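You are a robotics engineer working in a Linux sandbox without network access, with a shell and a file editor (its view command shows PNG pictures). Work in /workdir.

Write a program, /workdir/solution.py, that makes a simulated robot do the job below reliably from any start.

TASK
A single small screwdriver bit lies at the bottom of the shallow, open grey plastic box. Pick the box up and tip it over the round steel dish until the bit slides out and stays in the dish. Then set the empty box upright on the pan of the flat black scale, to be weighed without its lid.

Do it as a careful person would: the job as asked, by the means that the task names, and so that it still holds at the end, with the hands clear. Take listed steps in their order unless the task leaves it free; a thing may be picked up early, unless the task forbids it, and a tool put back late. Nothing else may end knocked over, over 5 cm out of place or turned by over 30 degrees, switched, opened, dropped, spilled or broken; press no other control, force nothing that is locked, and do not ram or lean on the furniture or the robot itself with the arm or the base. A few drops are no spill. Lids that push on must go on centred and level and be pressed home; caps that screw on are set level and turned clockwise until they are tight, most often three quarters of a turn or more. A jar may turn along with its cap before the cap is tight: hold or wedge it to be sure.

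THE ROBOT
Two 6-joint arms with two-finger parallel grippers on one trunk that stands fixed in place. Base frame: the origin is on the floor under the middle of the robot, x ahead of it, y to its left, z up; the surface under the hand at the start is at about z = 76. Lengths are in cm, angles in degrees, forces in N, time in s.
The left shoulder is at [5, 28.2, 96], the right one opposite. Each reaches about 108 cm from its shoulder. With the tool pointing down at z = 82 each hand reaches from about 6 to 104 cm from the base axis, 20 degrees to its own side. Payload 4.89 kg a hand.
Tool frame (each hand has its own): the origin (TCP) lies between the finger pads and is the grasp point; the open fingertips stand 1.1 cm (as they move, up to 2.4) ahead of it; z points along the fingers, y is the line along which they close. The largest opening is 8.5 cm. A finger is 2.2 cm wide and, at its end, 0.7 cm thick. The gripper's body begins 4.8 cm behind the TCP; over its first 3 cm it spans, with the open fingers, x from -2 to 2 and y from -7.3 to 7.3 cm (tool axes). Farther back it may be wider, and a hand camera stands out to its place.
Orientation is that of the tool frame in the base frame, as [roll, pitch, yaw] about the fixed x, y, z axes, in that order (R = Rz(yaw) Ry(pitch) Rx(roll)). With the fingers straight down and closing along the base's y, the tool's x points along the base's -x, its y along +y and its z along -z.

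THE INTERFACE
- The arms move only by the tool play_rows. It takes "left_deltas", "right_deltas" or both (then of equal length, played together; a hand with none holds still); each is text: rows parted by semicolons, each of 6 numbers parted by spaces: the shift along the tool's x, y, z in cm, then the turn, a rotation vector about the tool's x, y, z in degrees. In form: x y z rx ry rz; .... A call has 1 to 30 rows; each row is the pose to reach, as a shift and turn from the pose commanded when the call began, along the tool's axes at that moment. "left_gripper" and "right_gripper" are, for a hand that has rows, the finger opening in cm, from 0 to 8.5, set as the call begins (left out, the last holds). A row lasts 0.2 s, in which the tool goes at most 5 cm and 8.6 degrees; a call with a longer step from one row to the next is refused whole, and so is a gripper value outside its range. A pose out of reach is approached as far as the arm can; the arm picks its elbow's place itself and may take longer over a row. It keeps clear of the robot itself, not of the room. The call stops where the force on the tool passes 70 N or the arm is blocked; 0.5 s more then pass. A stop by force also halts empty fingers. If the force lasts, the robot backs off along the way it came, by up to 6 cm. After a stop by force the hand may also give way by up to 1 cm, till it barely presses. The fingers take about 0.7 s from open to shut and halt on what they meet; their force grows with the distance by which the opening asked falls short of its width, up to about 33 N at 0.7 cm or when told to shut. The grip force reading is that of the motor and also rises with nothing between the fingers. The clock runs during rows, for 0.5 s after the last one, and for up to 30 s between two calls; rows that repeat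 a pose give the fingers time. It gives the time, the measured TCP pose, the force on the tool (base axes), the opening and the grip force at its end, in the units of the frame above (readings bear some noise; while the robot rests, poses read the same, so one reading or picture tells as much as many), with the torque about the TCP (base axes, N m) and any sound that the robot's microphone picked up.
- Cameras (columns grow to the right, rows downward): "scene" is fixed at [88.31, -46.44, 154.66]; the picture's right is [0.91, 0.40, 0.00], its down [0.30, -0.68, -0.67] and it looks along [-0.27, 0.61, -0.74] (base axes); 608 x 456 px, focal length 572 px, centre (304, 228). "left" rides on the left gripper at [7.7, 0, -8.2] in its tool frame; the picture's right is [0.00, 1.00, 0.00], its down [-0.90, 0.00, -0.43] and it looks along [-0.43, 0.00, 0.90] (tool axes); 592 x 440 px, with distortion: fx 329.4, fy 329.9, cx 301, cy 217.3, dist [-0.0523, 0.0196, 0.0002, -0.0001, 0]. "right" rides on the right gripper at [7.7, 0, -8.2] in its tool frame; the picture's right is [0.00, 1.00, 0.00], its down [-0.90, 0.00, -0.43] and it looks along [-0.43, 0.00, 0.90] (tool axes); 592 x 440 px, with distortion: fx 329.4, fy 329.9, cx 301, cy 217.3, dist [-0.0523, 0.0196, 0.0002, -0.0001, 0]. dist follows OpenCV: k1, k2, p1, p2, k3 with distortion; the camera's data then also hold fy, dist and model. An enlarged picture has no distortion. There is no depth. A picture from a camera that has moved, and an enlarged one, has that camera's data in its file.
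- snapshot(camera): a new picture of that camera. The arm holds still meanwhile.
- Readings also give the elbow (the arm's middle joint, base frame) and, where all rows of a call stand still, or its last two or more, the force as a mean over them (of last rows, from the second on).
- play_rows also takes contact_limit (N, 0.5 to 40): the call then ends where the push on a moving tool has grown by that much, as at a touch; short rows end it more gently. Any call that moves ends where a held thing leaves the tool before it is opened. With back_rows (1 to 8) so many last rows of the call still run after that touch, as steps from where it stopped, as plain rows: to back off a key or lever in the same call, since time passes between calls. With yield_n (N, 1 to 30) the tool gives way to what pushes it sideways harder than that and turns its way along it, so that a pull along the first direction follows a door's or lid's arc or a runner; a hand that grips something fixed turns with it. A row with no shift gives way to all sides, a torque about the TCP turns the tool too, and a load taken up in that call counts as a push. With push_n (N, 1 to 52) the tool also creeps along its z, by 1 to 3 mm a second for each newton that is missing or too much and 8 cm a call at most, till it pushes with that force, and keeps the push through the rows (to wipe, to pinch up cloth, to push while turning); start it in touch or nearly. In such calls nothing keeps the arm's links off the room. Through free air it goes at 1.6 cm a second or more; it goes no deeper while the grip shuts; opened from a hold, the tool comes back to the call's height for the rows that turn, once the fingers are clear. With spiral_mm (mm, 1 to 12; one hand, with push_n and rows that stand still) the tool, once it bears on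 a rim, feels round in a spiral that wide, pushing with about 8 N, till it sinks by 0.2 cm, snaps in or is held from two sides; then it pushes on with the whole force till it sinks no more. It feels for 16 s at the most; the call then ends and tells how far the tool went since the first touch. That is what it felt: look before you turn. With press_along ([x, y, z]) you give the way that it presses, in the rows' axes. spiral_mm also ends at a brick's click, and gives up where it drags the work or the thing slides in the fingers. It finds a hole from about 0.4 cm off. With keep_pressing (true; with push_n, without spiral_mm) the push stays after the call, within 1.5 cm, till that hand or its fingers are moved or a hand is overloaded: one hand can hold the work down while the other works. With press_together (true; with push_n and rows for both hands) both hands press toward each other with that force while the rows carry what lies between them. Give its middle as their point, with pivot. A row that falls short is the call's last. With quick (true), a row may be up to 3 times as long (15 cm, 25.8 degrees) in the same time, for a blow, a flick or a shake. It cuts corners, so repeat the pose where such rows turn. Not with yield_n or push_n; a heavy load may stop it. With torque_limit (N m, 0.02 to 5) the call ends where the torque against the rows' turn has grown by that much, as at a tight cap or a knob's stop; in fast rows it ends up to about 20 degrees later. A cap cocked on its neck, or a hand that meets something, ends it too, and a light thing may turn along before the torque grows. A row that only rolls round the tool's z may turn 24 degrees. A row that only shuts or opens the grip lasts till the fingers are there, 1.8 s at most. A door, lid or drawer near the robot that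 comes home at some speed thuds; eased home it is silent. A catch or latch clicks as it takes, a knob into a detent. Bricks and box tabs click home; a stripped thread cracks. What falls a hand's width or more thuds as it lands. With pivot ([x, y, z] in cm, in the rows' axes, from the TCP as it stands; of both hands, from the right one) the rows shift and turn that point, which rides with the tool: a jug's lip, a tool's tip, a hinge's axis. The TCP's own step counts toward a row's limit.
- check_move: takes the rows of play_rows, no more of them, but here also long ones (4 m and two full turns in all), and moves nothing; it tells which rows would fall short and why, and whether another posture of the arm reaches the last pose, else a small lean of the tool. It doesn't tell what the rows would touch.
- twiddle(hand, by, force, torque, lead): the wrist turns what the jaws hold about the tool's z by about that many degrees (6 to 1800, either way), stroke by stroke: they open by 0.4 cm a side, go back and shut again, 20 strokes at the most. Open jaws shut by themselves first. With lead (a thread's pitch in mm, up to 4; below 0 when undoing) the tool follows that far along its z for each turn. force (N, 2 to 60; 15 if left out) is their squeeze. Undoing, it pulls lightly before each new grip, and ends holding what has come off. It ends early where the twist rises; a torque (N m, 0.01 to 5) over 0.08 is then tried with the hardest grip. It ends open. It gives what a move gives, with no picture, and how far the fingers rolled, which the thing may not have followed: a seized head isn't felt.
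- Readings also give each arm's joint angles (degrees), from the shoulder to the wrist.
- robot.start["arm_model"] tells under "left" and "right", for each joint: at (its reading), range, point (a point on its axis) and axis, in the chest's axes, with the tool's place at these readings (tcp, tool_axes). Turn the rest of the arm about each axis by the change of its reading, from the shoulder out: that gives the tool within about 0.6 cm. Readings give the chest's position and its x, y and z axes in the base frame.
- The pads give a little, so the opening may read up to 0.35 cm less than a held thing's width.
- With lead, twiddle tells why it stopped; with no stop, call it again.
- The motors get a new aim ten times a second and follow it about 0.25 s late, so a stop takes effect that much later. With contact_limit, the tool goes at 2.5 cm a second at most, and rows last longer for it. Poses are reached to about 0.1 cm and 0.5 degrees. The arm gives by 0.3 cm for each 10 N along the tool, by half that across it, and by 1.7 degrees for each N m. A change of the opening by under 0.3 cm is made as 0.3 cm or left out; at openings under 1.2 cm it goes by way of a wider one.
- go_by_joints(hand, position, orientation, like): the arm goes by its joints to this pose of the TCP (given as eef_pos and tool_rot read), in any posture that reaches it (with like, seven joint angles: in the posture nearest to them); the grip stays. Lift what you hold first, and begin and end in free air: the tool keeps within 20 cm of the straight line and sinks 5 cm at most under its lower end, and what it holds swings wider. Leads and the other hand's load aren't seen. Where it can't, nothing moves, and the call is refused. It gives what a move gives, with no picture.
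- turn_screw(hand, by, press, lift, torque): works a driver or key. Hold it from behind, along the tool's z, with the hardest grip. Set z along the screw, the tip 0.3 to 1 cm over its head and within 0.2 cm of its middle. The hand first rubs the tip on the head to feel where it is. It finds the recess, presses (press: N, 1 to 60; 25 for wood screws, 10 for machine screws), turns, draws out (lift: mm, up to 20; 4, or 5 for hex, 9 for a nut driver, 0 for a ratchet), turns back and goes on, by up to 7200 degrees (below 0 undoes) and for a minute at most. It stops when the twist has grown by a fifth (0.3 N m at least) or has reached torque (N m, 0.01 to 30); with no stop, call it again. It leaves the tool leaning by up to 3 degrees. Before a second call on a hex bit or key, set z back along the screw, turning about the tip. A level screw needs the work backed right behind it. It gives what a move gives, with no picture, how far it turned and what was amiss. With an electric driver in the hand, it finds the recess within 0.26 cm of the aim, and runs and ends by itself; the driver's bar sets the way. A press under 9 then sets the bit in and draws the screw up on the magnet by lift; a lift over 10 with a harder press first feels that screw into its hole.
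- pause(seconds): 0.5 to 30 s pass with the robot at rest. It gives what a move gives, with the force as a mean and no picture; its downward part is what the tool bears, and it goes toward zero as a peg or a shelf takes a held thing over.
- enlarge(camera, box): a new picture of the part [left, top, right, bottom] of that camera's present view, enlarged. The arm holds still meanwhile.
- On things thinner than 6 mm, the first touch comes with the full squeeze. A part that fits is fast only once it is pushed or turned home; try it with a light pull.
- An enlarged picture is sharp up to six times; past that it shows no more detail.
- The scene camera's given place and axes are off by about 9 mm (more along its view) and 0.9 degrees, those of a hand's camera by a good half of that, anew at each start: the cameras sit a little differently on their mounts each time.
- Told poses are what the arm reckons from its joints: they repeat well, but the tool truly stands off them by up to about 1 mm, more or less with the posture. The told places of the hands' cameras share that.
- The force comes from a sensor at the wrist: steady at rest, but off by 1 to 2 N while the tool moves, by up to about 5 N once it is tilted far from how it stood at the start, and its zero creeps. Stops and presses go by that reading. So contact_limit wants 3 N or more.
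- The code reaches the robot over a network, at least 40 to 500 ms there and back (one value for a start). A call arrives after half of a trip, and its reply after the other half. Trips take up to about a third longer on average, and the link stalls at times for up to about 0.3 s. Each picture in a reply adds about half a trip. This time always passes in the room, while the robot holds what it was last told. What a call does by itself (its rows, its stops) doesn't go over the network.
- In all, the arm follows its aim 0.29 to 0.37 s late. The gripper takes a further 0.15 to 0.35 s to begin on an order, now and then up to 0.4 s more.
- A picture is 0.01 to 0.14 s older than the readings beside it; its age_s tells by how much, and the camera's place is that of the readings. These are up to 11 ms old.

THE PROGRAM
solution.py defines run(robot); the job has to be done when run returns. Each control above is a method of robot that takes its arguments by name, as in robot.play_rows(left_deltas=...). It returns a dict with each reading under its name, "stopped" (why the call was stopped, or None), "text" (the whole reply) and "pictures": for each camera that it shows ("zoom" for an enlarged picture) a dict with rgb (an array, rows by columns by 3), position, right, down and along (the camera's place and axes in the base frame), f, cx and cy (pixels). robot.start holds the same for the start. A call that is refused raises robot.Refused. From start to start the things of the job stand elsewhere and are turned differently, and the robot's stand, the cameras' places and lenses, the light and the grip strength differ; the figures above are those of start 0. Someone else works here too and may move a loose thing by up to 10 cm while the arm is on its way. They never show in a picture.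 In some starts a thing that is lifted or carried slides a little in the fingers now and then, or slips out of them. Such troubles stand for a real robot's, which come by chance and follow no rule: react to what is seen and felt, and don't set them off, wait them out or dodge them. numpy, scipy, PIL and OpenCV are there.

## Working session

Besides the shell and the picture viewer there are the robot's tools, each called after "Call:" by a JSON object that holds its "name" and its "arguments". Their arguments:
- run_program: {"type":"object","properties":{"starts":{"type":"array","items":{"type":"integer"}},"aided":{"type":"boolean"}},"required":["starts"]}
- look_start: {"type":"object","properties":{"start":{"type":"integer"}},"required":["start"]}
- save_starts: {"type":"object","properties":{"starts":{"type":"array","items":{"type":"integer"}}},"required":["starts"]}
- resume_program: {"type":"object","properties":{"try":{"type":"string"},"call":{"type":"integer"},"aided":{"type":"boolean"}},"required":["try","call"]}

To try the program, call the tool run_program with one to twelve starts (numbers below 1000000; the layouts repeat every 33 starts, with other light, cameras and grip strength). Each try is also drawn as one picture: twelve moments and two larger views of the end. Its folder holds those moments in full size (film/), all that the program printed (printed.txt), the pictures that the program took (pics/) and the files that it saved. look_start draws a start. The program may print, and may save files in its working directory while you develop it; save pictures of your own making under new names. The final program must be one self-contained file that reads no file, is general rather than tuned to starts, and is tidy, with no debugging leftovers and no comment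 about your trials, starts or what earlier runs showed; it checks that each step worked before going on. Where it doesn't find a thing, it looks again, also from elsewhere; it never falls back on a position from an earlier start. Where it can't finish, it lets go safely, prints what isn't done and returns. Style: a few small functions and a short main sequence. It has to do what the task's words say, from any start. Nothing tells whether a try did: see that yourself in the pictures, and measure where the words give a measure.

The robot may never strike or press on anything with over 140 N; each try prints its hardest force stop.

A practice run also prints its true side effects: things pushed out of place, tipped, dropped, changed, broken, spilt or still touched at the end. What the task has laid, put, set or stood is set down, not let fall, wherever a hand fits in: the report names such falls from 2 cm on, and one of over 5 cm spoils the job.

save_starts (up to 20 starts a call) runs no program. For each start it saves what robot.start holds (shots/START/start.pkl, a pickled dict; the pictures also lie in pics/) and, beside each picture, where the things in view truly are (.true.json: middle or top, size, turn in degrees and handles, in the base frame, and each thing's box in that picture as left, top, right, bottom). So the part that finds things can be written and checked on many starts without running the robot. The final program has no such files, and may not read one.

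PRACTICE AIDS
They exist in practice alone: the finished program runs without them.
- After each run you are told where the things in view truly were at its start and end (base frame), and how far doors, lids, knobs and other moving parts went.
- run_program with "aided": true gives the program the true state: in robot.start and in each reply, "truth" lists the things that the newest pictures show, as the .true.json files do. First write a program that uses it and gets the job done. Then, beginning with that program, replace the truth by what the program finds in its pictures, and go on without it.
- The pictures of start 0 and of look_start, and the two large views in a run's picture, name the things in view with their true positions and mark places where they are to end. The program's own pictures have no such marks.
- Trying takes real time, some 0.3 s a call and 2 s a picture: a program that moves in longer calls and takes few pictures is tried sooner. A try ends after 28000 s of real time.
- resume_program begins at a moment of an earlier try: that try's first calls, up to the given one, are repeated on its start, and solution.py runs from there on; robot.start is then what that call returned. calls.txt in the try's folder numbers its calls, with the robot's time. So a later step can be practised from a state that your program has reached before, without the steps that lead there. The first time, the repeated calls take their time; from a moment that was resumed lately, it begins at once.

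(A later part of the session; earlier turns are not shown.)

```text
truly, parts that move: screen cleaner bottle trigger turns from 0 (shut) to 20 (open) degrees: -0 at the start, -0 to -0 on the way, -0 at the end; fan rotor turns from 0 (shut) to 360 (open) degrees: -0 at the start, -0 to -0 on the way, -0 at the end; parts scale tare button slides from 0 (shut) to 2 (open) mm: -0 at the start, -0 to -0 on the way, -0 at the end; top second parts cabinet drawer slides from 0 (shut) to 125 (open) mm: 0 at the start, 0 to 0 on the way, 0 at the end; third second parts cabinet drawer slides from 0 (shut) to 125 (open) mm: 0 at the start, 0 to 0 on the way, 0 at the end; second left parts cabinet drawer slides from 0 (shut) to 125 (open) mm: 0 at the start, 0 to 0 on the way, 0 at the end; third left parts cabinet drawer slides from 0 (shut) to 125 (open) mm: 0 at the start, 0 to 0 on the way, 0 at the end; second second parts cabinet drawer slides from 0 (shut) to 125 (open) mm: 0 at the start, 0 to 0 on the way, 0 at the end

start 29: the program ran to its end; ended at 68 s after 34 calls; force stops 0; side effects: none; picture: runs/012_start29/film.png
truly, at the start (base frame, cm): grey project box middle [78.0, -9.0, 78.0], turned -90.0 degrees; steel parts dish middle [95.0, -5.0, 77.7], turned -90.0 degrees; parts scale pan top [84.8, 9.5, 77.8], turned -90.0 degrees; lid middle [50.0, 2.0, 88.7], turned -90.0 degrees; screen cleaner bottle trigger middle [49.0, -7.9, 94.0], turned to -0.0 degrees (shut 0.0, open 20.0); rinsing glass middle [53.0, 12.0, 80.6], turned -90.0 degrees; alcohol bottle middle [50.0, 2.0, 82.6], turned -90.0 degrees; screen cleaner bottle middle [49.0, -11.0, 87.2], turned -90.0 degrees; parts scale tare button middle [74.4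, 4.0, 77.9], slid to -0.0 (shut 0.0, open 0.2); fan rotor middle [77.0, -23.0, 77.4], turned to -0.0 degrees (shut 0.0, open 360.0); computer fan middle [77.2, -23.0, 77.3], turned -100.0 degrees
truly, at the end (base frame, cm): grey project box middle [84.8, 9.8, 79.8], turned -91.0 degrees; steel parts dish middle [95.0, -5.0, 77.7], turned -90.0 degrees; parts scale pan top [84.8, 9.5, 77.8], turned -90.0 degrees; parts scale middle [83.0, 9.5, 76.9], turned -90.0 degrees; parts scale tare button middle [74.4, 4.0, 77.9], slid to -0.0 (shut 0.0, open 0.2); screen cleaner bottle trigger middle [49.0, -7.9, 94.0], turned to -0.0 degrees (shut 0.0, open 20.0); marker pen middle [100.0, 9.0, 76.9], turned -80.0 degrees; screwdriver bit middle [93.4, -5.8, 77.4], turned 146.0 degrees; top left parts cabinet drawer middle [116.3, 11.5, 100.8], slid to 0.0 (shut 0.0, open 12.5); second left parts cabinet drawer middle [116.3, 11.5, 93.5], slid to 0.0 (shut 0.0, open 12.5); screen cleaner bottle middle [49.0, -11.0, 87.2], turned -90.0 degrees; third left parts cabinet drawer middle [116.3, 11.5, 86.2], slid to 0.0 (shut 0.0, open 12.5); top second parts cabinet drawer middle [116.3, 1.8, 100.8], slid to 0.0 (shut 0.0, open 12.5); second second parts cabinet drawer middle [116.3, 1.8, 93.5], slid to 0.0 (shut 0.0, open 12.5); lid middle [50.0, 2.0, 88.7], turned -90.0 degrees; third second parts cabinet drawer middle [116.3, 1.8, 86.2], slid to 0.0 (shut 0.0, open 12.5)
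truly, parts that move: screen cleaner bottle trigger turns from 0 (shut) to 20 (open) degrees: -0 at the start, -0 to -0 on the way, -0 at the end; parts scale tare button slides from 0 (shut) to 2 (open) mm: -0 at the start, -0 to -0 on the way, -0 at the end; fan rotor turns from 0 (shut) to 360 (open) degrees: -0 at the start, -0 to -0 on the way, -0 at the end; top left parts cabinet drawer slides from 0 (shut) to 125 (open) mm: 0 at the start, 0 to 0 on the way, 0 at the end; second left parts cabinet drawer slides from 0 (shut) to 125 (open) mm: 0 at the start, 0 to 0 on the way, 0 at the end; top second parts cabinet drawer slides from 0 (shut) to 125 (open) mm: 0 at the start, 0 to 0 on the way, 0 at the end; third left parts cabinet drawer slides from 0 (shut) to 125 (open) mm: 0 at the start, 0 to 0 on the way, 0 at the end; third second parts cabinet drawer slides from 0 (shut) to 125 (open) mm: 0 at the start, 0 to 0 on the way, 0 at the end

start 30: the program ran to its end; ended at 68 s after 34 calls; force stops 0; side effects: none; picture: runs/012_start30/film.png
truly, at the start (base frame, cm): grey project box middle [73.0, -9.0, 78.0], turned -90.0 degrees; steel parts dish middle [90.0, -5.0, 77.7], turned -90.0 degrees; parts scale pan top [79.8, 9.5, 77.8], turned -90.0 degrees; screen cleaner bottle trigger middle [44.0, -7.9, 94.0], turned to -0.0 degrees (shut 0.0, open 20.0); screen cleaner bottle middle [44.0, -11.0, 87.2], turned -90.0 degrees; lid middle [45.0, 2.0, 88.7], turned -90.0 degrees; rinsing glass middle [48.0, 12.0, 80.6], turned -90.0 degrees; alcohol bottle middle [45.0, 2.0, 82.6], turned -90.0 degrees; fan rotor middle [72.0, -23.0, 77.4], turned to -0.0 degrees (shut 0.0, open 360.0); computer fan middle [72.2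, -23.0, 77.3], turned -100.0 degrees; screwdriver bit middle [73.0, -9.0, 76.7], turned -90.0 degrees; usb stick middle [70.0, -34.0, 76.4], turned -60.0 degrees; parts scale tare button middle [69.4, 4.0, 77.9], slid to -0.0 (shut 0.0, open 0.2); project box lid middle [50.0, -45.0, 76.5], turned -90.0 degrees; flux brush middle [81.0, -16.3, 76.8], turned 0.0 degrees; parts scale middle [78.0, 9.5, 76.9], turned -90.0 degrees
truly, at the end (base frame, cm): grey project box middle [79.8, 9.9, 79.8], turned -88.0 degrees; steel parts dish middle [90.0, -5.0, 77.7], turned -90.0 degrees; parts scale pan top [79.8, 9.5, 77.8], turned -90.0 degrees; screen cleaner bottle trigger middle [44.0, -7.9, 94.0], turned to -0.0 degrees (shut 0.0, open 20.0); parts scale middle [78.0, 9.5, 76.9], turned -90.0 degrees; screen cleaner bottle middle [44.0, -11.0, 87.2], turned -90.0 degrees; parts scale tare button middle [69.4, 4.0, 77.9], slid to -0.0 (shut 0.0, open 0.2); marker pen middle [95.0, 9.0, 76.9], turned -80.0 degrees; lid middle [45.0, 2.0, 88.7], turned -90.0 degrees; screwdriver bit middle [88.1, -5.4, 77.4], turned 101.0 degrees; top left parts cabinet drawer middle [111.3, 11.6, 100.8], slid to 0.0 (shut 0.0, open 12.5); alcohol bottle middle [45.0, 2.0, 82.6], turned -90.0 degrees; third left parts cabinet drawer middle [111.3, 11.6, 86.2], slid to 0.0 (shut 0.0, open 12.5); top second parts cabinet drawer middle [111.3, 1.9, 100.8], slid to 0.0 (shut 0.0, open 12.5); fan rotor middle [72.0, -23.0, 77.4], turned to -0.0 degrees (shut 0.0, open 360.0); computer fan middle [72.2, -23.0, 77.3], turned -100.0 degrees
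truly, parts that move: screen cleaner bottle trigger turns from 0 (shut) to 20 (open) degrees: -0 at the start, -0 to -0 on the way, -0 at the end; fan rotor turns from 0 (shut) to 360 (open) degrees: -0 at the start, -0 to -0 on the way, -0 at the end; parts scale tare button slides from 0 (shut) to 2 (open) mm: -0 at the start, -0 to -0 on the way, -0 at the end; top left parts cabinet drawer slides from 0 (shut) to 125 (open) mm: 0 at the start, 0 to 0 on the way, 0 at the end; top second parts cabinet drawer slides from 0 (shut) to 125 (open) mm: 0 at the start, 0 to 0 on the way, 0 at the end; third left parts cabinet drawer slides from 0 (shut) to 125 (open) mm: 0 at the start, 0 to 0 on the way, 0 at the end; second left parts cabinet drawer slides from 0 (shut) to 125 (open) mm: 0 at the start, 0 to 0 on the way, 0 at the end; bottom second parts cabinet drawer slides from 0 (shut) to 125 (open) mm: 0 at the start, 0 to 0 on the way, 0 at the end

start 31: the program ran to its end; ended at 62 s after 34 calls; force stops 0; side effects: none; picture: runs/012_start31/film.png
truly, at the start (base frame, cm): grey project box middle [78.0, -9.0, 78.0], turned -90.0 degrees; steel parts dish middle [95.0, -5.0, 77.7], turned -90.0 degrees; parts scale pan top [84.8, 9.5, 77.8], turned -90.0 degrees; lid middle [50.0, 2.0, 88.7], turned -90.0 degrees; screen cleaner bottle trigger middle [49.0, -7.9, 94.0], turned to -0.0 degrees (shut 0.0, open 20.0); rinsing glass middle [53.0, 12.0, 80.6], turned -90.0 degrees; alcohol bottle middle [50.0, 2.0, 82.6], turned -90.0 degrees; screen cleaner bottle middle [49.0, -11.0, 87.2], turned -90.0 degrees; parts scale tare button middle [74.4, 4.0, 77.9], slid to -0.0 (shut 0.0, open 0.2); project box lid middle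 [55.0, -45.0, 76.5], turned -90.0 degrees
truly, at the end (base frame, cm): grey project box middle [84.8, 9.5, 79.8], turned -90.0 degrees; steel parts dish middle [95.0, -5.0, 77.7], turned -90.0 degrees; parts scale pan top [84.8, 9.5, 77.8], turned -90.0 degrees; parts scale middle [83.0, 9.5, 76.9], turned -90.0 degrees; parts scale tare button middle [74.4, 4.0, 77.9], slid to -0.0 (shut 0.0, open 0.2); marker pen middle [100.0, 9.0, 76.9], turned -80.0 degrees; screen cleaner bottle trigger middle [49.0, -7.9, 94.0], turned to -0.0 degrees (shut 0.0, open 20.0); screwdriver bit middle [92.1, -6.1, 77.4], turned -115.0 degrees; top left parts cabinet drawer middle [116.3, 11.5, 100.8], slid to 0.0 (shut 0.0, open 12.5); second left parts cabinet drawer middle [116.3, 11.5, 93.5], slid to 0.0 (shut 0.0, open 12.5); third left parts cabinet drawer middle [116.3, 11.5, 86.2], slid to 0.0 (shut 0.0, open 12.5); screen cleaner bottle middle [49.0, -11.0, 87.2], turned -90.0 degrees; top second parts cabinet drawer middle [116.3, 1.8, 100.8], slid to 0.0 (shut 0.0, open 12.5); second second parts cabinet drawer middle [116.3, 1.8, 93.5], slid to 0.0 (shut 0.0, open 12.5); third second parts cabinet drawer middle [116.3, 1.8, 86.2], slid to 0.0 (shut 0.0, open 12.5); rinsing glass middle [53.0, 12.0, 80.6], turned -90.0 degrees
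truly, parts that move: screen cleaner bottle trigger turns from 0 (shut) to 20 (open) degrees: -0 at the start, -0 to -0 on the way, -0 at the end; parts scale tare button slides from 0 (shut) to 2 (open) mm: -0 at the start, -0 to -0 on the way, -0 at the end; top left parts cabinet drawer slides from 0 (shut) to 125 (open) mm: 0 at the start, 0 to 0 on the way, 0 at the end; second left parts cabinet drawer slides from 0 (shut) to 125 (open) mm: 0 at the start, 0 to 0 on the way, 0 at the end; top second parts cabinet drawer slides from 0 (shut) to 125 (open) mm: 0 at the start, 0 to 0 on the way, 0 at the end; third left parts cabinet drawer slides from 0 (shut) to 125 (open) mm: 0 at the start, 0 to 0 on the way, 0 at the end; fan rotor turns from 0 (shut) to 360 (open) degrees: -0 at the start, -0 to -0 on the way, -0 at the end; third second parts cabinet drawer slides from 0 (shut) to 125 (open) mm: 0 at the start, 0 to 0 on the way, 0 at the end

start 32: the program ran to its end; ended at 54 s after 34 calls; force stops 0; side effects: none; picture: runs/012_start32/film.png
truly, at the start (base frame, cm): grey project box middle [78.0, -9.0, 78.0], turned -90.0 degrees; steel parts dish middle [95.0, -5.0, 77.7], turned -90.0 degrees; parts scale pan top [84.8, 9.5, 77.8], turned -90.0 degrees; screen cleaner bottle trigger middle [49.0, -7.9, 94.0], turned to -0.0 degrees (shut 0.0, open 20.0); lid middle [50.0, 2.0, 88.7], turned -90.0 degrees; screen cleaner bottle middle [49.0, -11.0, 87.2], turned -90.0 degrees; rinsing glass middle [53.0, 12.0, 80.6], turned -90.0 degrees; alcohol bottle middle [50.0, 2.0, 82.6], turned -90.0 degrees; fan rotor middle [77.0, -23.0, 77.4], turned to -0.0 degrees (shut 0.0, open 360.0); computer fan middle [77.2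, -23.0, 77.3], turned -100.0 degrees; parts scale tare button middle [74.4, 4.0, 77.9], slid to -0.0 (shut 0.0, open 0.2); usb stick middle [75.0, -34.0, 76.4], turned -60.0 degrees; project box lid middle [55.0, -45.0, 76.5], turned -90.0 degrees
truly, at the end (base frame, cm): grey project box middle [84.8, 10.0, 79.8], turned -90.0 degrees; steel parts dish middle [95.0, -5.0, 77.7], turned -90.0 degrees; parts scale pan top [84.8, 9.5, 77.8], turned -90.0 degrees; parts scale middle [83.0, 9.5, 76.9], turned -90.0 degrees; parts scale tare button middle [74.4, 4.0, 77.9], slid to -0.0 (shut 0.0, open 0.2); screen cleaner bottle trigger middle [49.0, -7.9, 94.0], turned to -0.0 degrees (shut 0.0, open 20.0); marker pen middle [100.0, 9.0, 76.9], turned -80.0 degrees; screwdriver bit middle [93.8, -5.1, 77.4], turned 65.0 degrees; top left parts cabinet drawer middle [116.3, 11.5, 100.8], slid to 0.0 (shut 0.0, open 12.5); second left parts cabinet drawer middle [116.3, 11.5, 93.5], slid to 0.0 (shut 0.0, open 12.5); screen cleaner bottle middle [49.0, -11.0, 87.2], turned -90.0 degrees; third left parts cabinet drawer middle [116.3, 11.5, 86.2], slid to 0.0 (shut 0.0, open 12.5); top second parts cabinet drawer middle [116.3, 1.8, 100.8], slid to 0.0 (shut 0.0, open 12.5); second second parts cabinet drawer middle [116.3, 1.8, 93.5], slid to 0.0 (shut 0.0, open 12.5); lid middle [50.0, 2.0, 88.7], turned -90.0 degrees; third second parts cabinet drawer middle [116.3, 1.8, 86.2], slid to 0.0 (shut 0.0, open 12.5)
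truly, parts that move: screen cleaner bottle trigger turns from 0 (shut) to 20 (open) degrees: -0 at the start, -0 to -0 on the way, -0 at the end; fan rotor turns from 0 (shut) to 360 (open) degrees: -0 at the start, -0 to -0 on the way, -0 at the end; parts scale tare button slides from 0 (shut) to 2 (open) mm: -0 at the start, -0 to -0 on the way, -0 at the end; top left parts cabinet drawer slides from 0 (shut) to 125 (open) mm: 0 at the start, 0 to 0 on the way, 0 at the end; second left parts cabinet drawer slides from 0 (shut) to 125 (open) mm: 0 at the start, 0 to 0 on the way, 0 at the end; top second parts cabinet drawer slides from 0 (shut) to 125 (open) mm: 0 at the start, 0 to 0 on the way, 0 at the end; third left parts cabinet drawer slides from 0 (shut) to 125 (open) mm: 0 at the start, 0 to 0 on the way, 0 at the end; third second parts cabinet drawer slides from 0 (shut) to 125 (open) mm: 0 at the start, 0 to 0 on the way, 0 at the end

start 33: the program ran to its end; ended at 53 s after 34 calls; force stops 0; side effects: none; picture: runs/012_start33/film.png
truly, at the start (base frame, cm): grey project box middle [73.0, -4.0, 78.0], turned -90.0 degrees; steel parts dish middle [90.0, 0.0, 77.7], turned -90.0 degrees; parts scale pan top [79.8, 14.5, 77.8], turned -90.0 degrees; screen cleaner bottle trigger middle [44.0, -2.9, 94.0], turned to -0.0 degrees (shut 0.0, open 20.0); screen cleaner bottle middle [44.0, -6.0, 87.2], turned -90.0 degrees; lid middle [45.0, 7.0, 88.7], turned -90.0 degrees; rinsing glass middle [48.0, 17.0, 80.6], turned -90.0 degrees; fan rotor middle [72.0, -18.0, 77.4], turned to -0.0 degrees (shut 0.0, open 360.0); usb stick middle [70.0, -29.0, 76.4], turned -60.0 degrees; computer fan middle [72.2, -18.0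, 77.3], turned -100.0 degrees; project box lid middle [50.0, -40.0, 76.5], turned -90.0 degrees; alcohol bottle middle [45.0, 7.0, 82.6], turned -90.0 degrees; parts scale tare button middle [69.4, 9.0, 77.9], slid to -0.0 (shut 0.0, open 0.2); screwdriver bit middle [73.0, -4.0, 76.7], turned -90.0 degrees; parts scale middle [78.0, 14.5, 76.9], turned -90.0 degrees; repair board middle [84.0, -18.0, 76.9], turned -82.0 degrees
truly, at the end (base frame, cm): grey project box middle [79.9, 14.8, 79.8], turned -89.0 degrees; steel parts dish middle [90.0, 0.0, 77.7], turned -90.0 degrees; parts scale pan top [79.8, 14.5, 77.8], turned -90.0 degrees; parts scale middle [78.0, 14.5, 76.9], turned -90.0 degrees; parts scale tare button middle [69.4, 9.0, 77.9], slid to -0.0 (shut 0.0, open 0.2); marker pen middle [95.0, 14.0, 76.9], turned -80.0 degrees; screen cleaner bottle trigger middle [44.0, -2.9, 94.0], turned to -0.0 degrees (shut 0.0, open 20.0); screwdriver bit middle [89.0, 0.9, 78.4], turned 78.0 degrees; screen cleaner bottle middle [44.0, -6.0, 87.2], turned -90.0 degrees; top left parts cabinet drawer middle [111.3, 16.5, 100.8], slid to 0.0 (shut 0.0, open 12.5); second left parts cabinet drawer middle [111.3, 16.5, 93.5], slid to 0.0 (shut 0.0, open 12.5); third left parts cabinet drawer middle [111.3, 16.5, 86.2], slid to 0.0 (shut 0.0, open 12.5); second second parts cabinet drawer middle [111.3, 6.8, 93.5], slid to 0.0 (shut 0.0, open 12.5); third second parts cabinet drawer middle [111.3, 6.8, 86.2], slid to 0.0 (shut 0.0, open 12.5); fan rotor middle [72.0, -18.0, 77.4], turned to -0.0 degrees (shut 0.0, open 360.0); usb stick middle [70.0, -29.0, 76.4], turned -60.0 degrees
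truly, parts that move: screen cleaner bottle trigger turns from 0 (shut) to 20 (open) degrees: -0 at the start, -0 to -0 on the way, -0 at the end; fan rotor turns from 0 (shut) to 360 (open) degrees: -0 at the start, -0 to -0 on the way, -0 at the end; parts scale tare button slides from 0 (shut) to 2 (open) mm: -0 at the start, -0 to -0 on the way, -0 at the end; top left parts cabinet drawer slides from 0 (shut) to 125 (open) mm: 0 at the start, 0 to 0 on the way, 0 at the end; second left parts cabinet drawer slides from 0 (shut) to 125 (open) mm: 0 at the start, 0 to 0 on the way, 0 at the end; second second parts cabinet drawer slides from 0 (shut) to 125 (open) mm: 0 at the start, 0 to 0 on the way, 0 at the end; third left parts cabinet drawer slides from 0 (shut) to 125 (open) mm: 0 at the start, 0 to 0 on the way, 0 at the end; third second parts cabinet drawer slides from 0 (shut) to 125 (open) mm: 0 at the start, 0 to 0 on the way, 0 at the end
```

```bash
cd /workdir && wc -l main.py && cat main.py
```

```text
552 main.py
"""Tip the screwdriver bit from the grey box into the steel dish, then set the box on the scale.

The left hand takes the box from one end, leaning well over, so that a roll of the wrist turns the
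box past the vertical and the bit leaves by a far corner. The right hand is a spare camera.
Lengths are in cm, angles in degrees, poses are 4x4 matrices; a thing's pose is that of its foot.
"""
from collections import namedtuple
from itertools import product

import cv2
import numpy as np
from numpy.linalg import inv, norm
from scipy.spatial.transform import Rotation

BENCH = 76.0
TRAVEL_HEIGHT = BENCH + 6.2
GRIP_LEAN = 52
SIDEWAYS = -90
OPEN = 8.5
ATTEMPTS = 10


class Setback(Exception):
    """A step went wrong; the job may be taken up again."""


# ---------------------------------------------------------------- geometry

def pose(x=0.0, y=0.0, z=0.0, rx=0.0, ry=0.0, rz=0.0):
    """Pose(s) from a shift and from turns about the fixed x, y and z axes."""
    values = np.stack(np.broadcast_arrays(x, y, z, rx, ry, rz), -1).astype(float)
    result = np.zeros(values.shape[:-1] + (4, 4))
    result[..., :3, :3] = Rotation.from_euler("xyz", values[..., 3:], degrees=True).as_matrix()
    result[..., :3, 3] = values[..., :3]
    result[..., 3, 3] = 1.0
    return result


def screw(turn, shift=(0, 0, 0)):
    """Pose from a rotation vector and a shift."""
    result = pose(*shift)
    result[:3, :3] = Rotation.from_rotvec(turn, degrees=True).as_matrix()
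    return result


def apply(frame, points):
    return np.asarray(points, float) @ np.swapaxes(frame[..., :3, :3], -1, -2) + frame[..., None, :3, 3]


def turn_of(frame):
    return Rotation.from_matrix(frame[:3, :3]).as_rotvec(degrees=True)


def heading_of(frame):
    return np.degrees(np.arctan2(frame[1, 0], frame[0, 0]))


def apart(a, b):
    return norm(a[:3, 3] - b[:3, 3])


def leaning(lean):
    """The tool leaning from straight down toward +x, with its camera on top."""
    return pose(rx=180, ry=-lean)


def between(path, step, turn):
    """The poses along a path, at most `step` and `turn` apart."""
    poses = []
    for a, b in zip(path, path[1:]):
        change = inv(a) @ b
        count = int(max(apart(a, b) / step, norm(turn_of(change)) / turn)) + 1
        poses += [a @ screw(turn_of(change) * k / count, change[:3, 3] * k / count) for k in range(1, count + 1)]
    return poses


# ---------------------------------------------------------------- outlines

def line(start, end, across, count, sign):
    """Edge points: place, direction across, direction along, sign (1: brighter across, 0: either)."""
    along = np.subtract(end, start) / norm(np.subtract(end, start))
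    return np.hstack([np.linspace(start, end, count), np.tile([*across, *along, sign], (count, 1))])


def rectangle(length, width, z, corner, count, sign, x=0.0):
    a, b = length / 2, width / 2
    return np.vstack([edge for s in (-1, 1) for edge in (
        line((x + corner - a, s * b, z), (x + a - corner, s * b, z), (0, s, 0), count, sign),
        line((x + s * a, corner - b, z), (x + s * a, b - corner, z), (s, 0, 0), count, sign))])


def circle(radius, z, count, sign):
    a = np.linspace(0, 2 * np.pi, count, endpoint=False)
    cos, sin, one = np.cos(a), np.sin(a), np.ones(count)
    return np.c_[radius * cos, radius * sin, z * one, cos, sin, 0 * a, -sin, cos, 0 * a, sign * one]


def open_pad(s):
    return np.vstack([line((0.8, s * 4.26, 1.1), (-0.8, s * 4.26, 1.1), (0, -s, 0), 10, 1),
                      line((-0.95, s * 4.26, 0.7), (-0.95, s * 4.26, -1.0), (0, -s, 0), 10, 1),
                      line((1.1, s * 4.45, 1.1), (1.1, s * 4.9, 1.1), (0.6, 0, 0.8), 8, 1),
                      line((1.1, s * 4.5, 0.8), (1.1, s * 4.5, -2.4), (0, s, 0), 14, 1),
                      line((1.1, s * 5.05, 0.9), (1.1, s * 5.05, -2.4), (0, s, 0), 10, 0),
                      line((1.1, s * 4.5, -2.5), (1.1, s * 4.9, -2.5), (0, 0, 1), 8, 1)])


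# gap: half the width over which an edge is compared; contrast and tone: in log brightness, tone
# against the bench; sure: the match that finds the thing; a weaker one can only confirm it.
Shape = namedtuple("Shape", "name edges gap contrast sure in_sight height symmetry tone", defaults=[None] * 3)
BOX = Shape("box", np.vstack([rectangle(9.4, 6.4, 3.8, 0.4, 16, 1), rectangle(10, 7, 3.8, 0.7, 16, 0)]),
            (0.0, 0.15), 0.05, 0.72, 1.0, 3.8, 180, (-1.5, -0.25))
HELD_BOX = BOX._replace(edges=np.vstack([BOX.edges, rectangle(9.3, 6.3, 0.45, 0.3, 12, 0)]), sure=0.4)
DISH = Shape("dish", np.vstack([circle(5.95, 3.4, 80, 0), circle(5.95, 3.4, 40, 1)]),
             (0.2, 0.2), 0.08, 0.54, 0.6, 3.4, 1, (-2.0, 0.1))
SCALE = Shape("scale", np.vstack([rectangle(22, 17, 1.8, 2.0, 20, 1), rectangle(2.5, 6.2, 1.8, 0.3, 6, -1, -8.6)]),
              (0.3, 0.3), 0.2, 0.52, 0.5, 1.8, 360, (-4.0, -0.2))
PADS = Shape("pads", np.vstack([open_pad(-1), open_pad(1)]), (0.0, 0.12), 0.15, 0.5, 1.0)
BOX_CORNERS = list(product((-5, 5), (-3.5, 3.5), (0, 4)))
BOX_FLOOR, DISH_FLOOR = 0.4, 1.1
PAN = pose(1.8, 0, SCALE.height)
GRIP = pose(-2.3, 0, 2.5) @ leaning(GRIP_LEAN)
PINCHES = [pose(rz=side) @ pose(3.35 if side % 180 else 4.85, 0, 4.0, rz=turn) @ leaning(lean)
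           for side, turn, lean in product((0, 90, 180, 270), (-90, 90), (0, -20, 20, -45, 45))]
LOOKOUT = pose(80, 22, 104, rz=SIDEWAYS) @ leaning(45)
SPARE_LOOKOUTS = [pose(x, y, z, rz=180 + facing) @ leaning(0)
                  for x, y, z, facing in ((68, -22, 112, 28), (74, -14, 112, 15), (58, -20, 114, 20))]


# ---------------------------------------------------------------- seeing

def edge_strength(step, clutter, contrast):
    return step ** 2 / (step ** 2 + 4 * clutter ** 2 + contrast ** 2)


def best_of(fits):
    return max(fits, key=lambda fit: fit[0])


class View:
    """A picture and its camera; `offset` is the measured error of the camera's place."""

    def __init__(self, picture, offset):
        self.picture = picture
        self.axes = np.array([picture["right"], picture["down"], picture["along"]])
        self.place = picture["position"] + offset
        self.colour = np.log(cv2.GaussianBlur(picture["rgb"].astype(np.float32), (0, 0), 0.7) + 6)
        self.grey = self.colour.mean(2)

    def pixels(self, points):
        p = self.picture
        x, y, z = np.moveaxis((points - self.place) @ self.axes.T, -1, 0)
        x, y = x / np.maximum(z, 0.1), y / np.maximum(z, 0.1)
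        k1, k2 = p.get("dist", (0, 0))[:2]
        r2 = x * x + y * y
        bend = 1 + k1 * r2 + k2 * r2 * r2
        return np.float32([p["cx"] + p["f"] * x * bend, p["cy"] + p.get("fy", p["f"]) * y * bend])

    def sample(self, image, points):
        """The image's values at points of the base frame; NaN outside the picture."""
        return cv2.remap(image, *self.pixels(points), cv2.INTER_LINEAR, borderValue=(np.nan,) * 3)

    def hide(self, points):
        """Leave out the part of the picture that a solid with these corners covers."""
        cv2.fillConvexPoly(self.grey, cv2.convexHull(np.int32(self.pixels(points).T.copy())), np.nan)

    def middle(self):
        """The place on the bench that the camera points at."""
        return pose(*self.place + self.axes[2] * (BENCH - self.place[2]) / self.axes[2, 2])

    def window(self, place, reach):
        """Left, top, right and bottom of the picture's part around a place."""
        pixels = self.pixels(apply(place, circle(reach, 0, 12, 0)[:, :3]))
        return np.clip([pixels.min(1), pixels.max(1)], 0, self.grey.shape[::-1]).astype(int).ravel().tolist()

    def flat(self, frame, reach, cell):
        """The colours on a square of the frame's xy plane, with the places of its cells."""
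        steps = np.arange(-reach, reach + cell / 2, cell)
        x, y = np.meshgrid(steps, steps)
        return self.sample(self.colour, apply(frame, np.dstack([x, y, 0 * x]))), x, y

    def match(self, shape, poses, gap):
        """How well the shape's edges show at each pose, from 0 to 1, as far as they are in sight."""
        points, across, along, sign = np.hsplit(shape.edges, [3, 6, 9])
        step, clutter = (self.sample(self.grey, apply(poses, points + gap * way))
                         - self.sample(self.grey, apply(poses, points - gap * way)) for way in (across, along))
        strength = edge_strength(step, clutter, shape.contrast) * (step * sign.T >= 0)
        return np.nansum(strength, -1) / np.maximum(np.isfinite(strength).sum(-1), shape.in_sight * len(points))

    def refine(self, shape, start, spread, count=400):
        """(match, pose) of the best fit near a pose, by a random search that narrows down."""
        random = np.random.default_rng(0)
        pixel = norm(start[:3, 3] - self.place) / self.picture["f"]
        tries = random.normal(size=(count, 6)) * spread
        for gap in np.geomspace(shape.gap[1], np.clip(1.3 * pixel, *shape.gap), 12):
            scores = self.match(shape, start @ pose(*tries.T), gap)
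            best = tries[np.argsort(-scores)[:20]]
            a, b, c = best[random.integers(len(best), size=(3, min(count, 600)))]
            tries = np.vstack([best, a + 0.6 * (b - c)])
        return scores.max(), start @ pose(*best[0])

    def plain(self, colours, tone, size):
        """Where the surroundings are colourless and of the given tone."""
        bench = np.median(self.colour[self.grey > np.nanpercentile(self.grey, 75)], axis=0)
        mean = cv2.blur(np.nan_to_num(colours - bench), (size, size))
        return (np.ptp(mean, axis=2) < 0.25) & (mean.mean(2) > tone[0]) & (mean.mean(2) < tone[1])

    def search(self, shape, around, reach, cell=0.2):
        """(match, pose) of the best fit of an upright shape within reach of a pose, on its level."""
        margin = int(norm(shape.edges[:, :2], axis=1).max() / cell) + 2
        colours, x, y = self.flat(pose(*around[:3, 3]) @ pose(z=shape.height), reach + margin * cell, cell)
        gy, gx = np.nan_to_num(np.gradient(colours.mean(2))) * 2
        layers = [cv2.dilate(np.float32(edge_strength(np.maximum(gx * c + gy * s, 0), gy * c - gx * s, shape.contrast)),
                             np.ones((2, 2))) for c, s in circle(1, 0, 24, 1)[:, :2]]
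        inner = np.s_[margin:-margin, margin:-margin]
        allowed = self.plain(colours, shape.tone, int(4 / cell))[inner]
        edges, size, peaks = shape.edges[shape.edges[:, 9] != 0], len(allowed), []
        for yaw in range(0, shape.symmetry, 3):
            cells = np.rint(apply(pose(rz=yaw), edges[:, :3])[:, :2] / cell).astype(int) + margin
            ways = yaw + np.degrees(np.arctan2(edges[:, 4] * edges[:, 9], edges[:, 3] * edges[:, 9]))
            votes = allowed * sum(layers[round(way / 15) % 24][j:j + size, i:i + size] for (i, j), way in zip(cells, ways))
            for _ in range(3):
                _, most, _, (i, j) = cv2.minMaxLoc(votes)
                peaks.append((most, x[inner][j, i], y[inner][j, i], yaw))
                cv2.circle(votes, (i, j), 6, 0, -1)
        fits = [self.refine(shape, pose(*around[:3, 3]) @ pose(dx, dy, rz=yaw), (0.4, 0.4, 0, 0, 0, 2))
                for most, dx, dy, yaw in sorted(peaks)[-6:] if most > 0]
        return best_of(fits + [(0.0, around)])

    def shows_bit(self, floor, inside):
        """Whether a narrow patch of brass colour shows on a floor, where inside(x, y) holds."""
        colours, x, y = self.flat(floor @ pose(z=0.3), 6.0, 0.1)
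        yellow = np.log(np.exp(np.nan_to_num(colours)) + 30) @ np.float32([0.5, 0.5, -1])
        patches = cv2.morphologyEx(cv2.GaussianBlur(yellow, (0, 0), 1.5), cv2.MORPH_TOPHAT, np.ones((11, 11)))
        note("bit", patches[inside(x, y)].max())
        return patches[inside(x, y)].max() > 0.05


# ---------------------------------------------------------------- moving

class Hand:
    """One arm with its gripper and camera; `held` is the pose of the box in the tool's frame."""

    def __init__(self, robot, side):
        self.robot, self.side, self.state = robot, side, robot.start
        self.aim = self.rest = self.tool()
        model = robot.start["arm_model"][side]
        self.joints = np.flatnonzero(norm(model["axis"], axis=1))
        self.zero, self.limits, self.axes, self.points = (
            np.array(model[key], float)[self.joints] for key in ("at", "range", "axis", "point"))
        self.points += robot.start["chest position"]
        self.held, self.opening, self.width = None, OPEN, 0.0
        start_view = View(robot.start["pictures"][side], 0.0)
        score, pads = start_view.refine(PADS, self.rest, (0.5, 0.5, 0.7, 0, 0, 0), 3000)
        self.camera_error = -(inv(self.rest) @ pads)[:3, 3] * (score > PADS.sure)
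        note("calibrate", side, score, self.camera_error)

    def read(self, name):
        return self.state[f"{self.side}_{name}"]

    def tool(self):
        return pose(*self.read("eef_pos"), *self.read("tool_rot"))

    def look(self, **enlarge):
        reply = (self.robot.enlarge if enlarge else self.robot.snapshot)(camera=self.side, **enlarge)
        return View(reply["pictures"]["zoom" if enlarge else self.side], self.aim[:3, :3] @ self.camera_error)

    def look_past(self):
        """A view with the fingers and what they hold left out."""
        view, half = self.look(), self.read("width") / 2
        for s in (-1, 1):
            view.hide(apply(self.aim, [(x, s * y, z) for x in (-1.2, 1.2) for y, z in
                                       ((half - 0.1, 1.6), (half + 0.9, 1.6), (half - 0.1, -4), (7.5, -4))]))
        if self.held is not None:
            view.hide(apply(self.aim @ self.held, np.multiply(BOX_CORNERS, 1.05)))
        return view

    def play(self, poses, **options):
        changes = [inv(self.aim) @ each for each in poses]
        rows = "; ".join(" ".join(f"{v:.3f}" for v in (*c[:3, 3], *turn_of(c))) for c in changes)
        self.state = self.robot.play_rows(**{f"{self.side}_deltas": rows}, **options)
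        stopped = self.state["stopped"]
        self.aim = self.tool() if stopped else poses[-1]
        if "left the tool" in str(stopped) or self.read("width") < self.width - 0.8:
            self.held = None
        return not stopped

    def move(self, *path, pace=1.0, **options):
        """Go through the poses and settle at the last; False if the move was stopped."""
        poses = between([self.aim, *path], 4 * pace, 8 * pace) + [path[-1]]
        return all(self.play(poses[first:first + 28], **options) for first in range(0, len(poses), 28))

    def go(self, *path, **options):
        """A move through free air, which has to arrive."""
        if not self.move(*path, **options) or apart(self.tool(), path[-1]) > 1.0:
            raise Setback(f"a move was cut short: {self.state['stopped']}")

    def set_opening(self, opening):
        self.play([self.aim] * 4, **{f"{self.side}_gripper": opening})

    def links(self, angles):
        """The tool's pose and each joint's point and axis at these joint angles."""
        frame, points, axes = np.eye(4), [], []
        for point, axis, angle in zip(self.points, self.axes, angles - self.zero):
            points.append(apply(frame, [point])[0])
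            axes.append(frame[:3, :3] @ axis)
            frame = frame @ screw(axis * angle, point) @ pose(*-point)
        return frame @ self.rest, np.array(points), np.array(axes)

    def can_follow(self, *path):
        """Whether the arm can follow a path with room at its joints and with its wrist clear of the bench."""
        angles = np.array(self.read("joint angles"))[self.joints]
        for goal in between([self.aim, *path], 5, 10):
            for _ in range(4):
                tool, points, axes = self.links(angles)
                miss = np.r_[goal[:3, 3] - tool[:3, 3], turn_of(goal @ inv(tool))]
                slopes = np.c_[np.radians(np.cross(axes, tool[:3, 3] - points)), axes].T
                angles = angles + np.clip(np.linalg.lstsq(slopes, miss, rcond=None)[0], -20, 20)
            cramped = (abs(angles - self.limits.T).min() < 3 or abs(angles - self.limits.mean(1)).max() > 172
                       or angles[2] < 22 or abs(angles[4]) < 15)
            if cramped or norm(miss) > 0.5 or points[3, 2] < BENCH + 10.3:
                return False
        return True

    def holding(self, *boxes):
        """The tool's poses that put the held box at these poses."""
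        return [box @ inv(self.held) for box in boxes]

    def take(self, box, hold, opening):
        """Slide the open fingers in to a hold on the box and shut them."""
        self.opening = opening
        if not self.move(box @ hold, pace=0.35, contact_limit=6):
            raise Setback("the fingers met something")
        self.set_opening(0)
        self.held, self.width = inv(hold), self.read("width")

    def lower(self, box):
        """Lower the held box until it bears on what is under it, and let go."""
        self.move(*self.holding(pose(z=-1.0) @ box), pace=0.07, contact_limit=4)
        note("touch", self.state["stopped"] is not None, self.held is not None and (self.aim @ self.held)[:3, 3])
        self.withdraw()

    def withdraw(self):
        """Draw back and up. Fingers that have lost the box stay shut, so as not to catch in it."""
        if self.held is not None or self.read("width") > 1.0:
            self.held = None
            self.set_opening(self.opening)
        back = self.aim @ pose(z=-6)
        above = pose(z=max(0, BENCH + 22 - back[2, 3])) @ back
        self.move(back, above, above @ pose(rz=-90 * (above[2, 0] < -0.5)), pace=0.7)


def upright(place, heading, height=None):
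    x, y, z = place[:3, 3]
    return pose(x, y, z if height is None else height, rz=heading)


def hoisted(box, height=TRAVEL_HEIGHT):
    """The box's pose, shifted up or down until its lowest corner is at a height."""
    return pose(z=height - apply(box, BOX_CORNERS)[:, 2].min()) @ box


def carrying(box, goal):
    """The box's poses on its way up and across to above a goal."""
    return [hoisted(each) for each in [box] + between([box, goal], 8, 16)]


def tipping(dish, heading, last_lean):
    """The box's poses as it rolls over, with its pouring corner just above the middle of the dish."""
    poses = []
    for roll in (0, 30, 50, 70, 90, 110, 130, 150, 170):
        lean = np.interp(roll, (0, 140), (GRIP_LEAN, last_lean))
        box = pose(rz=heading) @ leaning(lean) @ pose(rz=roll) @ inv(GRIP)
        x, y, _ = dish[:3, 3] - apply(box, [(4.6, -3.0, 6.0)])[0]
        lowest = np.interp(roll, (50, 130), (TRAVEL_HEIGHT, BENCH + DISH.height + 1.1 + (last_lean - 70) / 3))
        poses.append(hoisted(pose(x, y) @ box, lowest))
    return poses


def room_for(tool, opening, dish):
    """How far the fingers keep from the dish's wall and from the bench."""
    fingers = apply(tool, [(x, s * (opening / 2 + out), z) for x, s in product((-1.1, 1.1), (-1, 1))
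                           for out, z in ((0, 2.0), (0.7, 2.0), (0.8, 0), (1.0, -2.4), (3.0, -4.8))])
    x, y, z = (fingers - dish[:3, 3]).T
    return np.minimum(np.hypot(np.hypot(x, y) - 5.9, np.maximum(z - DISH.height, 0)), z + 1.0).min()


# ---------------------------------------------------------------- the job

class Job:
    def __init__(self, robot):
        self.hand, self.eye = Hand(robot, "left"), Hand(robot, "right")
        self.places = {}
        self.home = None
        self.emptied = False

    def spot(self, shape, view):
        """Look for a thing in a view, first at its last place, then all over the bench."""
        last = self.places.get(shape.name)
        fits = [view.search(shape, view.middle(), 35)]
        if last is not None:
            fits.append(view.refine(shape, last, (0.6, 0.6, 0, 0, 0, 2)))
        score, place = best_of(fits)
        note("spot", shape.name, [round(float(f[0]), 2) for f in fits], place[:3, 3], heading_of(place))
        if score >= shape.sure:
            flipped = last is not None and place[:3, 0] @ last[:3, 0] < 0
            self.places[shape.name] = place @ pose(rz=180 * flipped)
        return score >= shape.sure

    def locate(self, shape):
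        """Where a thing is now. If the left camera does not show it, the right one looks from elsewhere."""
        found = self.spot(shape, self.hand.look_past())
        for lookout in SPARE_LOOKOUTS:
            if not found:
                self.eye.move(lookout)
                found = self.spot(shape, self.eye.look_past())
                self.eye.move(self.eye.rest)
        if not found:
            raise Setback(f"the {shape.name} was not found")
        return self.places[shape.name]

    def survey(self):
        self.hand.go(LOOKOUT, left_gripper=OPEN)
        self.places.pop("box", None)
        for shape in (DISH, SCALE, BOX):
            self.locate(shape)
        if self.home is None:
            self.home = upright(self.places["box"], SIDEWAYS, BENCH)

    def check_grip(self):
        """Measure how the box sits in the fingers; returns how far it is from the intended hold."""
        hand = self.hand
        if hand.held is None:
            raise Setback("the box slipped out")
        view, expected = hand.look(), hand.aim @ hand.held
        score, seen = view.refine(HELD_BOX, expected, (1.0, 0.1, 1.3, 0, 0, 0), 3000)
        note("grip", score, (GRIP @ inv(hand.aim) @ seen)[:3, 3], turn_of(GRIP @ inv(hand.aim) @ seen), hand.read("width"))
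        if score < HELD_BOX.sure or not 6.4 < hand.read("width") < 7.5:
            raise Setback("the box does not sit right in the fingers")
        hand.held = inv(hand.aim) @ seen
        return norm((GRIP @ hand.held)[:3, 3])

    def demand_grip(self):
        if self.check_grip() > 1.4:
            raise Setback("the box slid in the fingers")

    def pick_up(self):
        hand = self.hand
        box = self.places["box"]
        box = upright(box, heading_of(box) % 180 - 180)
        for standoff in (pose(-3, 0, 15) @ GRIP, GRIP @ pose(z=-7)):
            hand.go(box @ standoff)
            seen = self.locate(BOX)
            if apart(seen, box) > 2.0:
                raise Setback("the box has moved")
            box = upright(seen, heading_of(seen) % 180 - 180)
        hand.take(box, GRIP, OPEN)
        self.demand_grip()
        for height in (box[2, 3] + 2.0, TRAVEL_HEIGHT):
            hand.go(*hand.holding(upright(box, heading_of(box), height)), pace=0.6)
            self.demand_grip()

    def carry(self, place, headings):
        """Carry the box to above a place, at the first heading that the arm can manage; returns its pose there."""
        hand = self.hand
        for heading in headings:
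            goal = upright(place, heading)
            path = hand.holding(*carrying(hand.aim @ hand.held, goal))
            if hand.can_follow(*path, *hand.holding(goal)):
                hand.go(*path, pace=0.8)
                return goal
        raise Setback("the place for the box is out of reach")

    def arrive_over_dish(self, last_lean):
        """Bring the box over the dish, following it if it is moved; returns the poses for tipping."""
        hand = self.hand
        for _ in range(3):
            dish = self.places["dish"]
            ways = (tipping(dish, heading, last_lean) for heading in range(-70, -5, 8))
            boxes = next((way for way in ways if hand.can_follow(*hand.holding(*way))), None)
            if boxes is None:
                raise Setback("the dish is out of reach")
            hand.go(*hand.holding(*boxes[:2]), pace=0.9)
            self.demand_grip()
            if apart(self.locate(DISH), dish) < 1.5:
                return tipping(self.places["dish"], heading_of(boxes[0]), last_lean)
        raise Setback("the dish keeps moving")

    def pour(self):
        hand = self.hand
        for last_lean in (70, 75, 80):
            boxes = self.arrive_over_dish(last_lean)
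            hand.go(*hand.holding(*boxes[2:], *boxes[-1:] * 3), pace=0.65)
            hand.go(*hand.holding(*boxes[-2::-1]))
            self.check_grip()
            floor = hand.aim @ hand.held @ pose(z=BOX_FLOOR)
            if not hand.look().shows_bit(floor, lambda x, y: (abs(x) < 4.4) & (abs(y) < 2.9)):
                self.emptied = True
                return
        raise Setback("the bit stays in the box")

    def weigh(self):
        for _ in range(3):
            pan = self.places["scale"] @ PAN
            box = self.carry(pan, range(SIDEWAYS, -40, 10))
            self.check_grip()
            if apart(self.locate(SCALE) @ PAN, pan) < 1.2:
                self.places["box"] = box
                return self.hand.lower(box)
        raise Setback("the scale keeps moving")

    def inspect(self):
        box, pan = self.locate(BOX), self.locate(SCALE) @ PAN
        note("off the pan's middle", apart(box, pan))
        if abs(apply(inv(pan) @ box, BOX_CORNERS)[:, :2]).max() > 7.0:
            raise Setback("the box is not on the pan")
        floor = self.locate(DISH) @ pose(z=DISH_FLOOR)
        view = self.hand.look(box=self.hand.look().window(floor, 9))
        if not view.shows_bit(floor, lambda x, y: np.hypot(x, y) < 4.5):
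            print("Not done: the box is empty and on the scale, but the bit is not seen in the dish.")

    def let_go(self):
        """After a setback: put a box that is still held back where it was found, and clear the hand."""
        hand = self.hand
        try:
            if hand.held is not None:
                return hand.lower(self.carry(self.home, (SIDEWAYS, -SIDEWAYS)))
        except Setback as setback:
            print(f"Setback: {setback}.")
            if hand.held is not None:
                return hand.lower(hoisted(hand.aim @ hand.held, BENCH))
        hand.withdraw()


def note(*values):
    pass


def run(robot):
    job = Job(robot)
    for _ in range(ATTEMPTS):
        try:
            job.survey()
            job.pick_up()
            if not job.emptied:
                job.pour()
            job.weigh()
            job.inspect()
            return
        except (Setback, robot.Refused) as setback:
            print(f"Setback: {setback}.")
            job.let_go()
    print("Not done: the box is not on the scale" + ("." if job.emptied else ", and the bit is not tipped out."))
```

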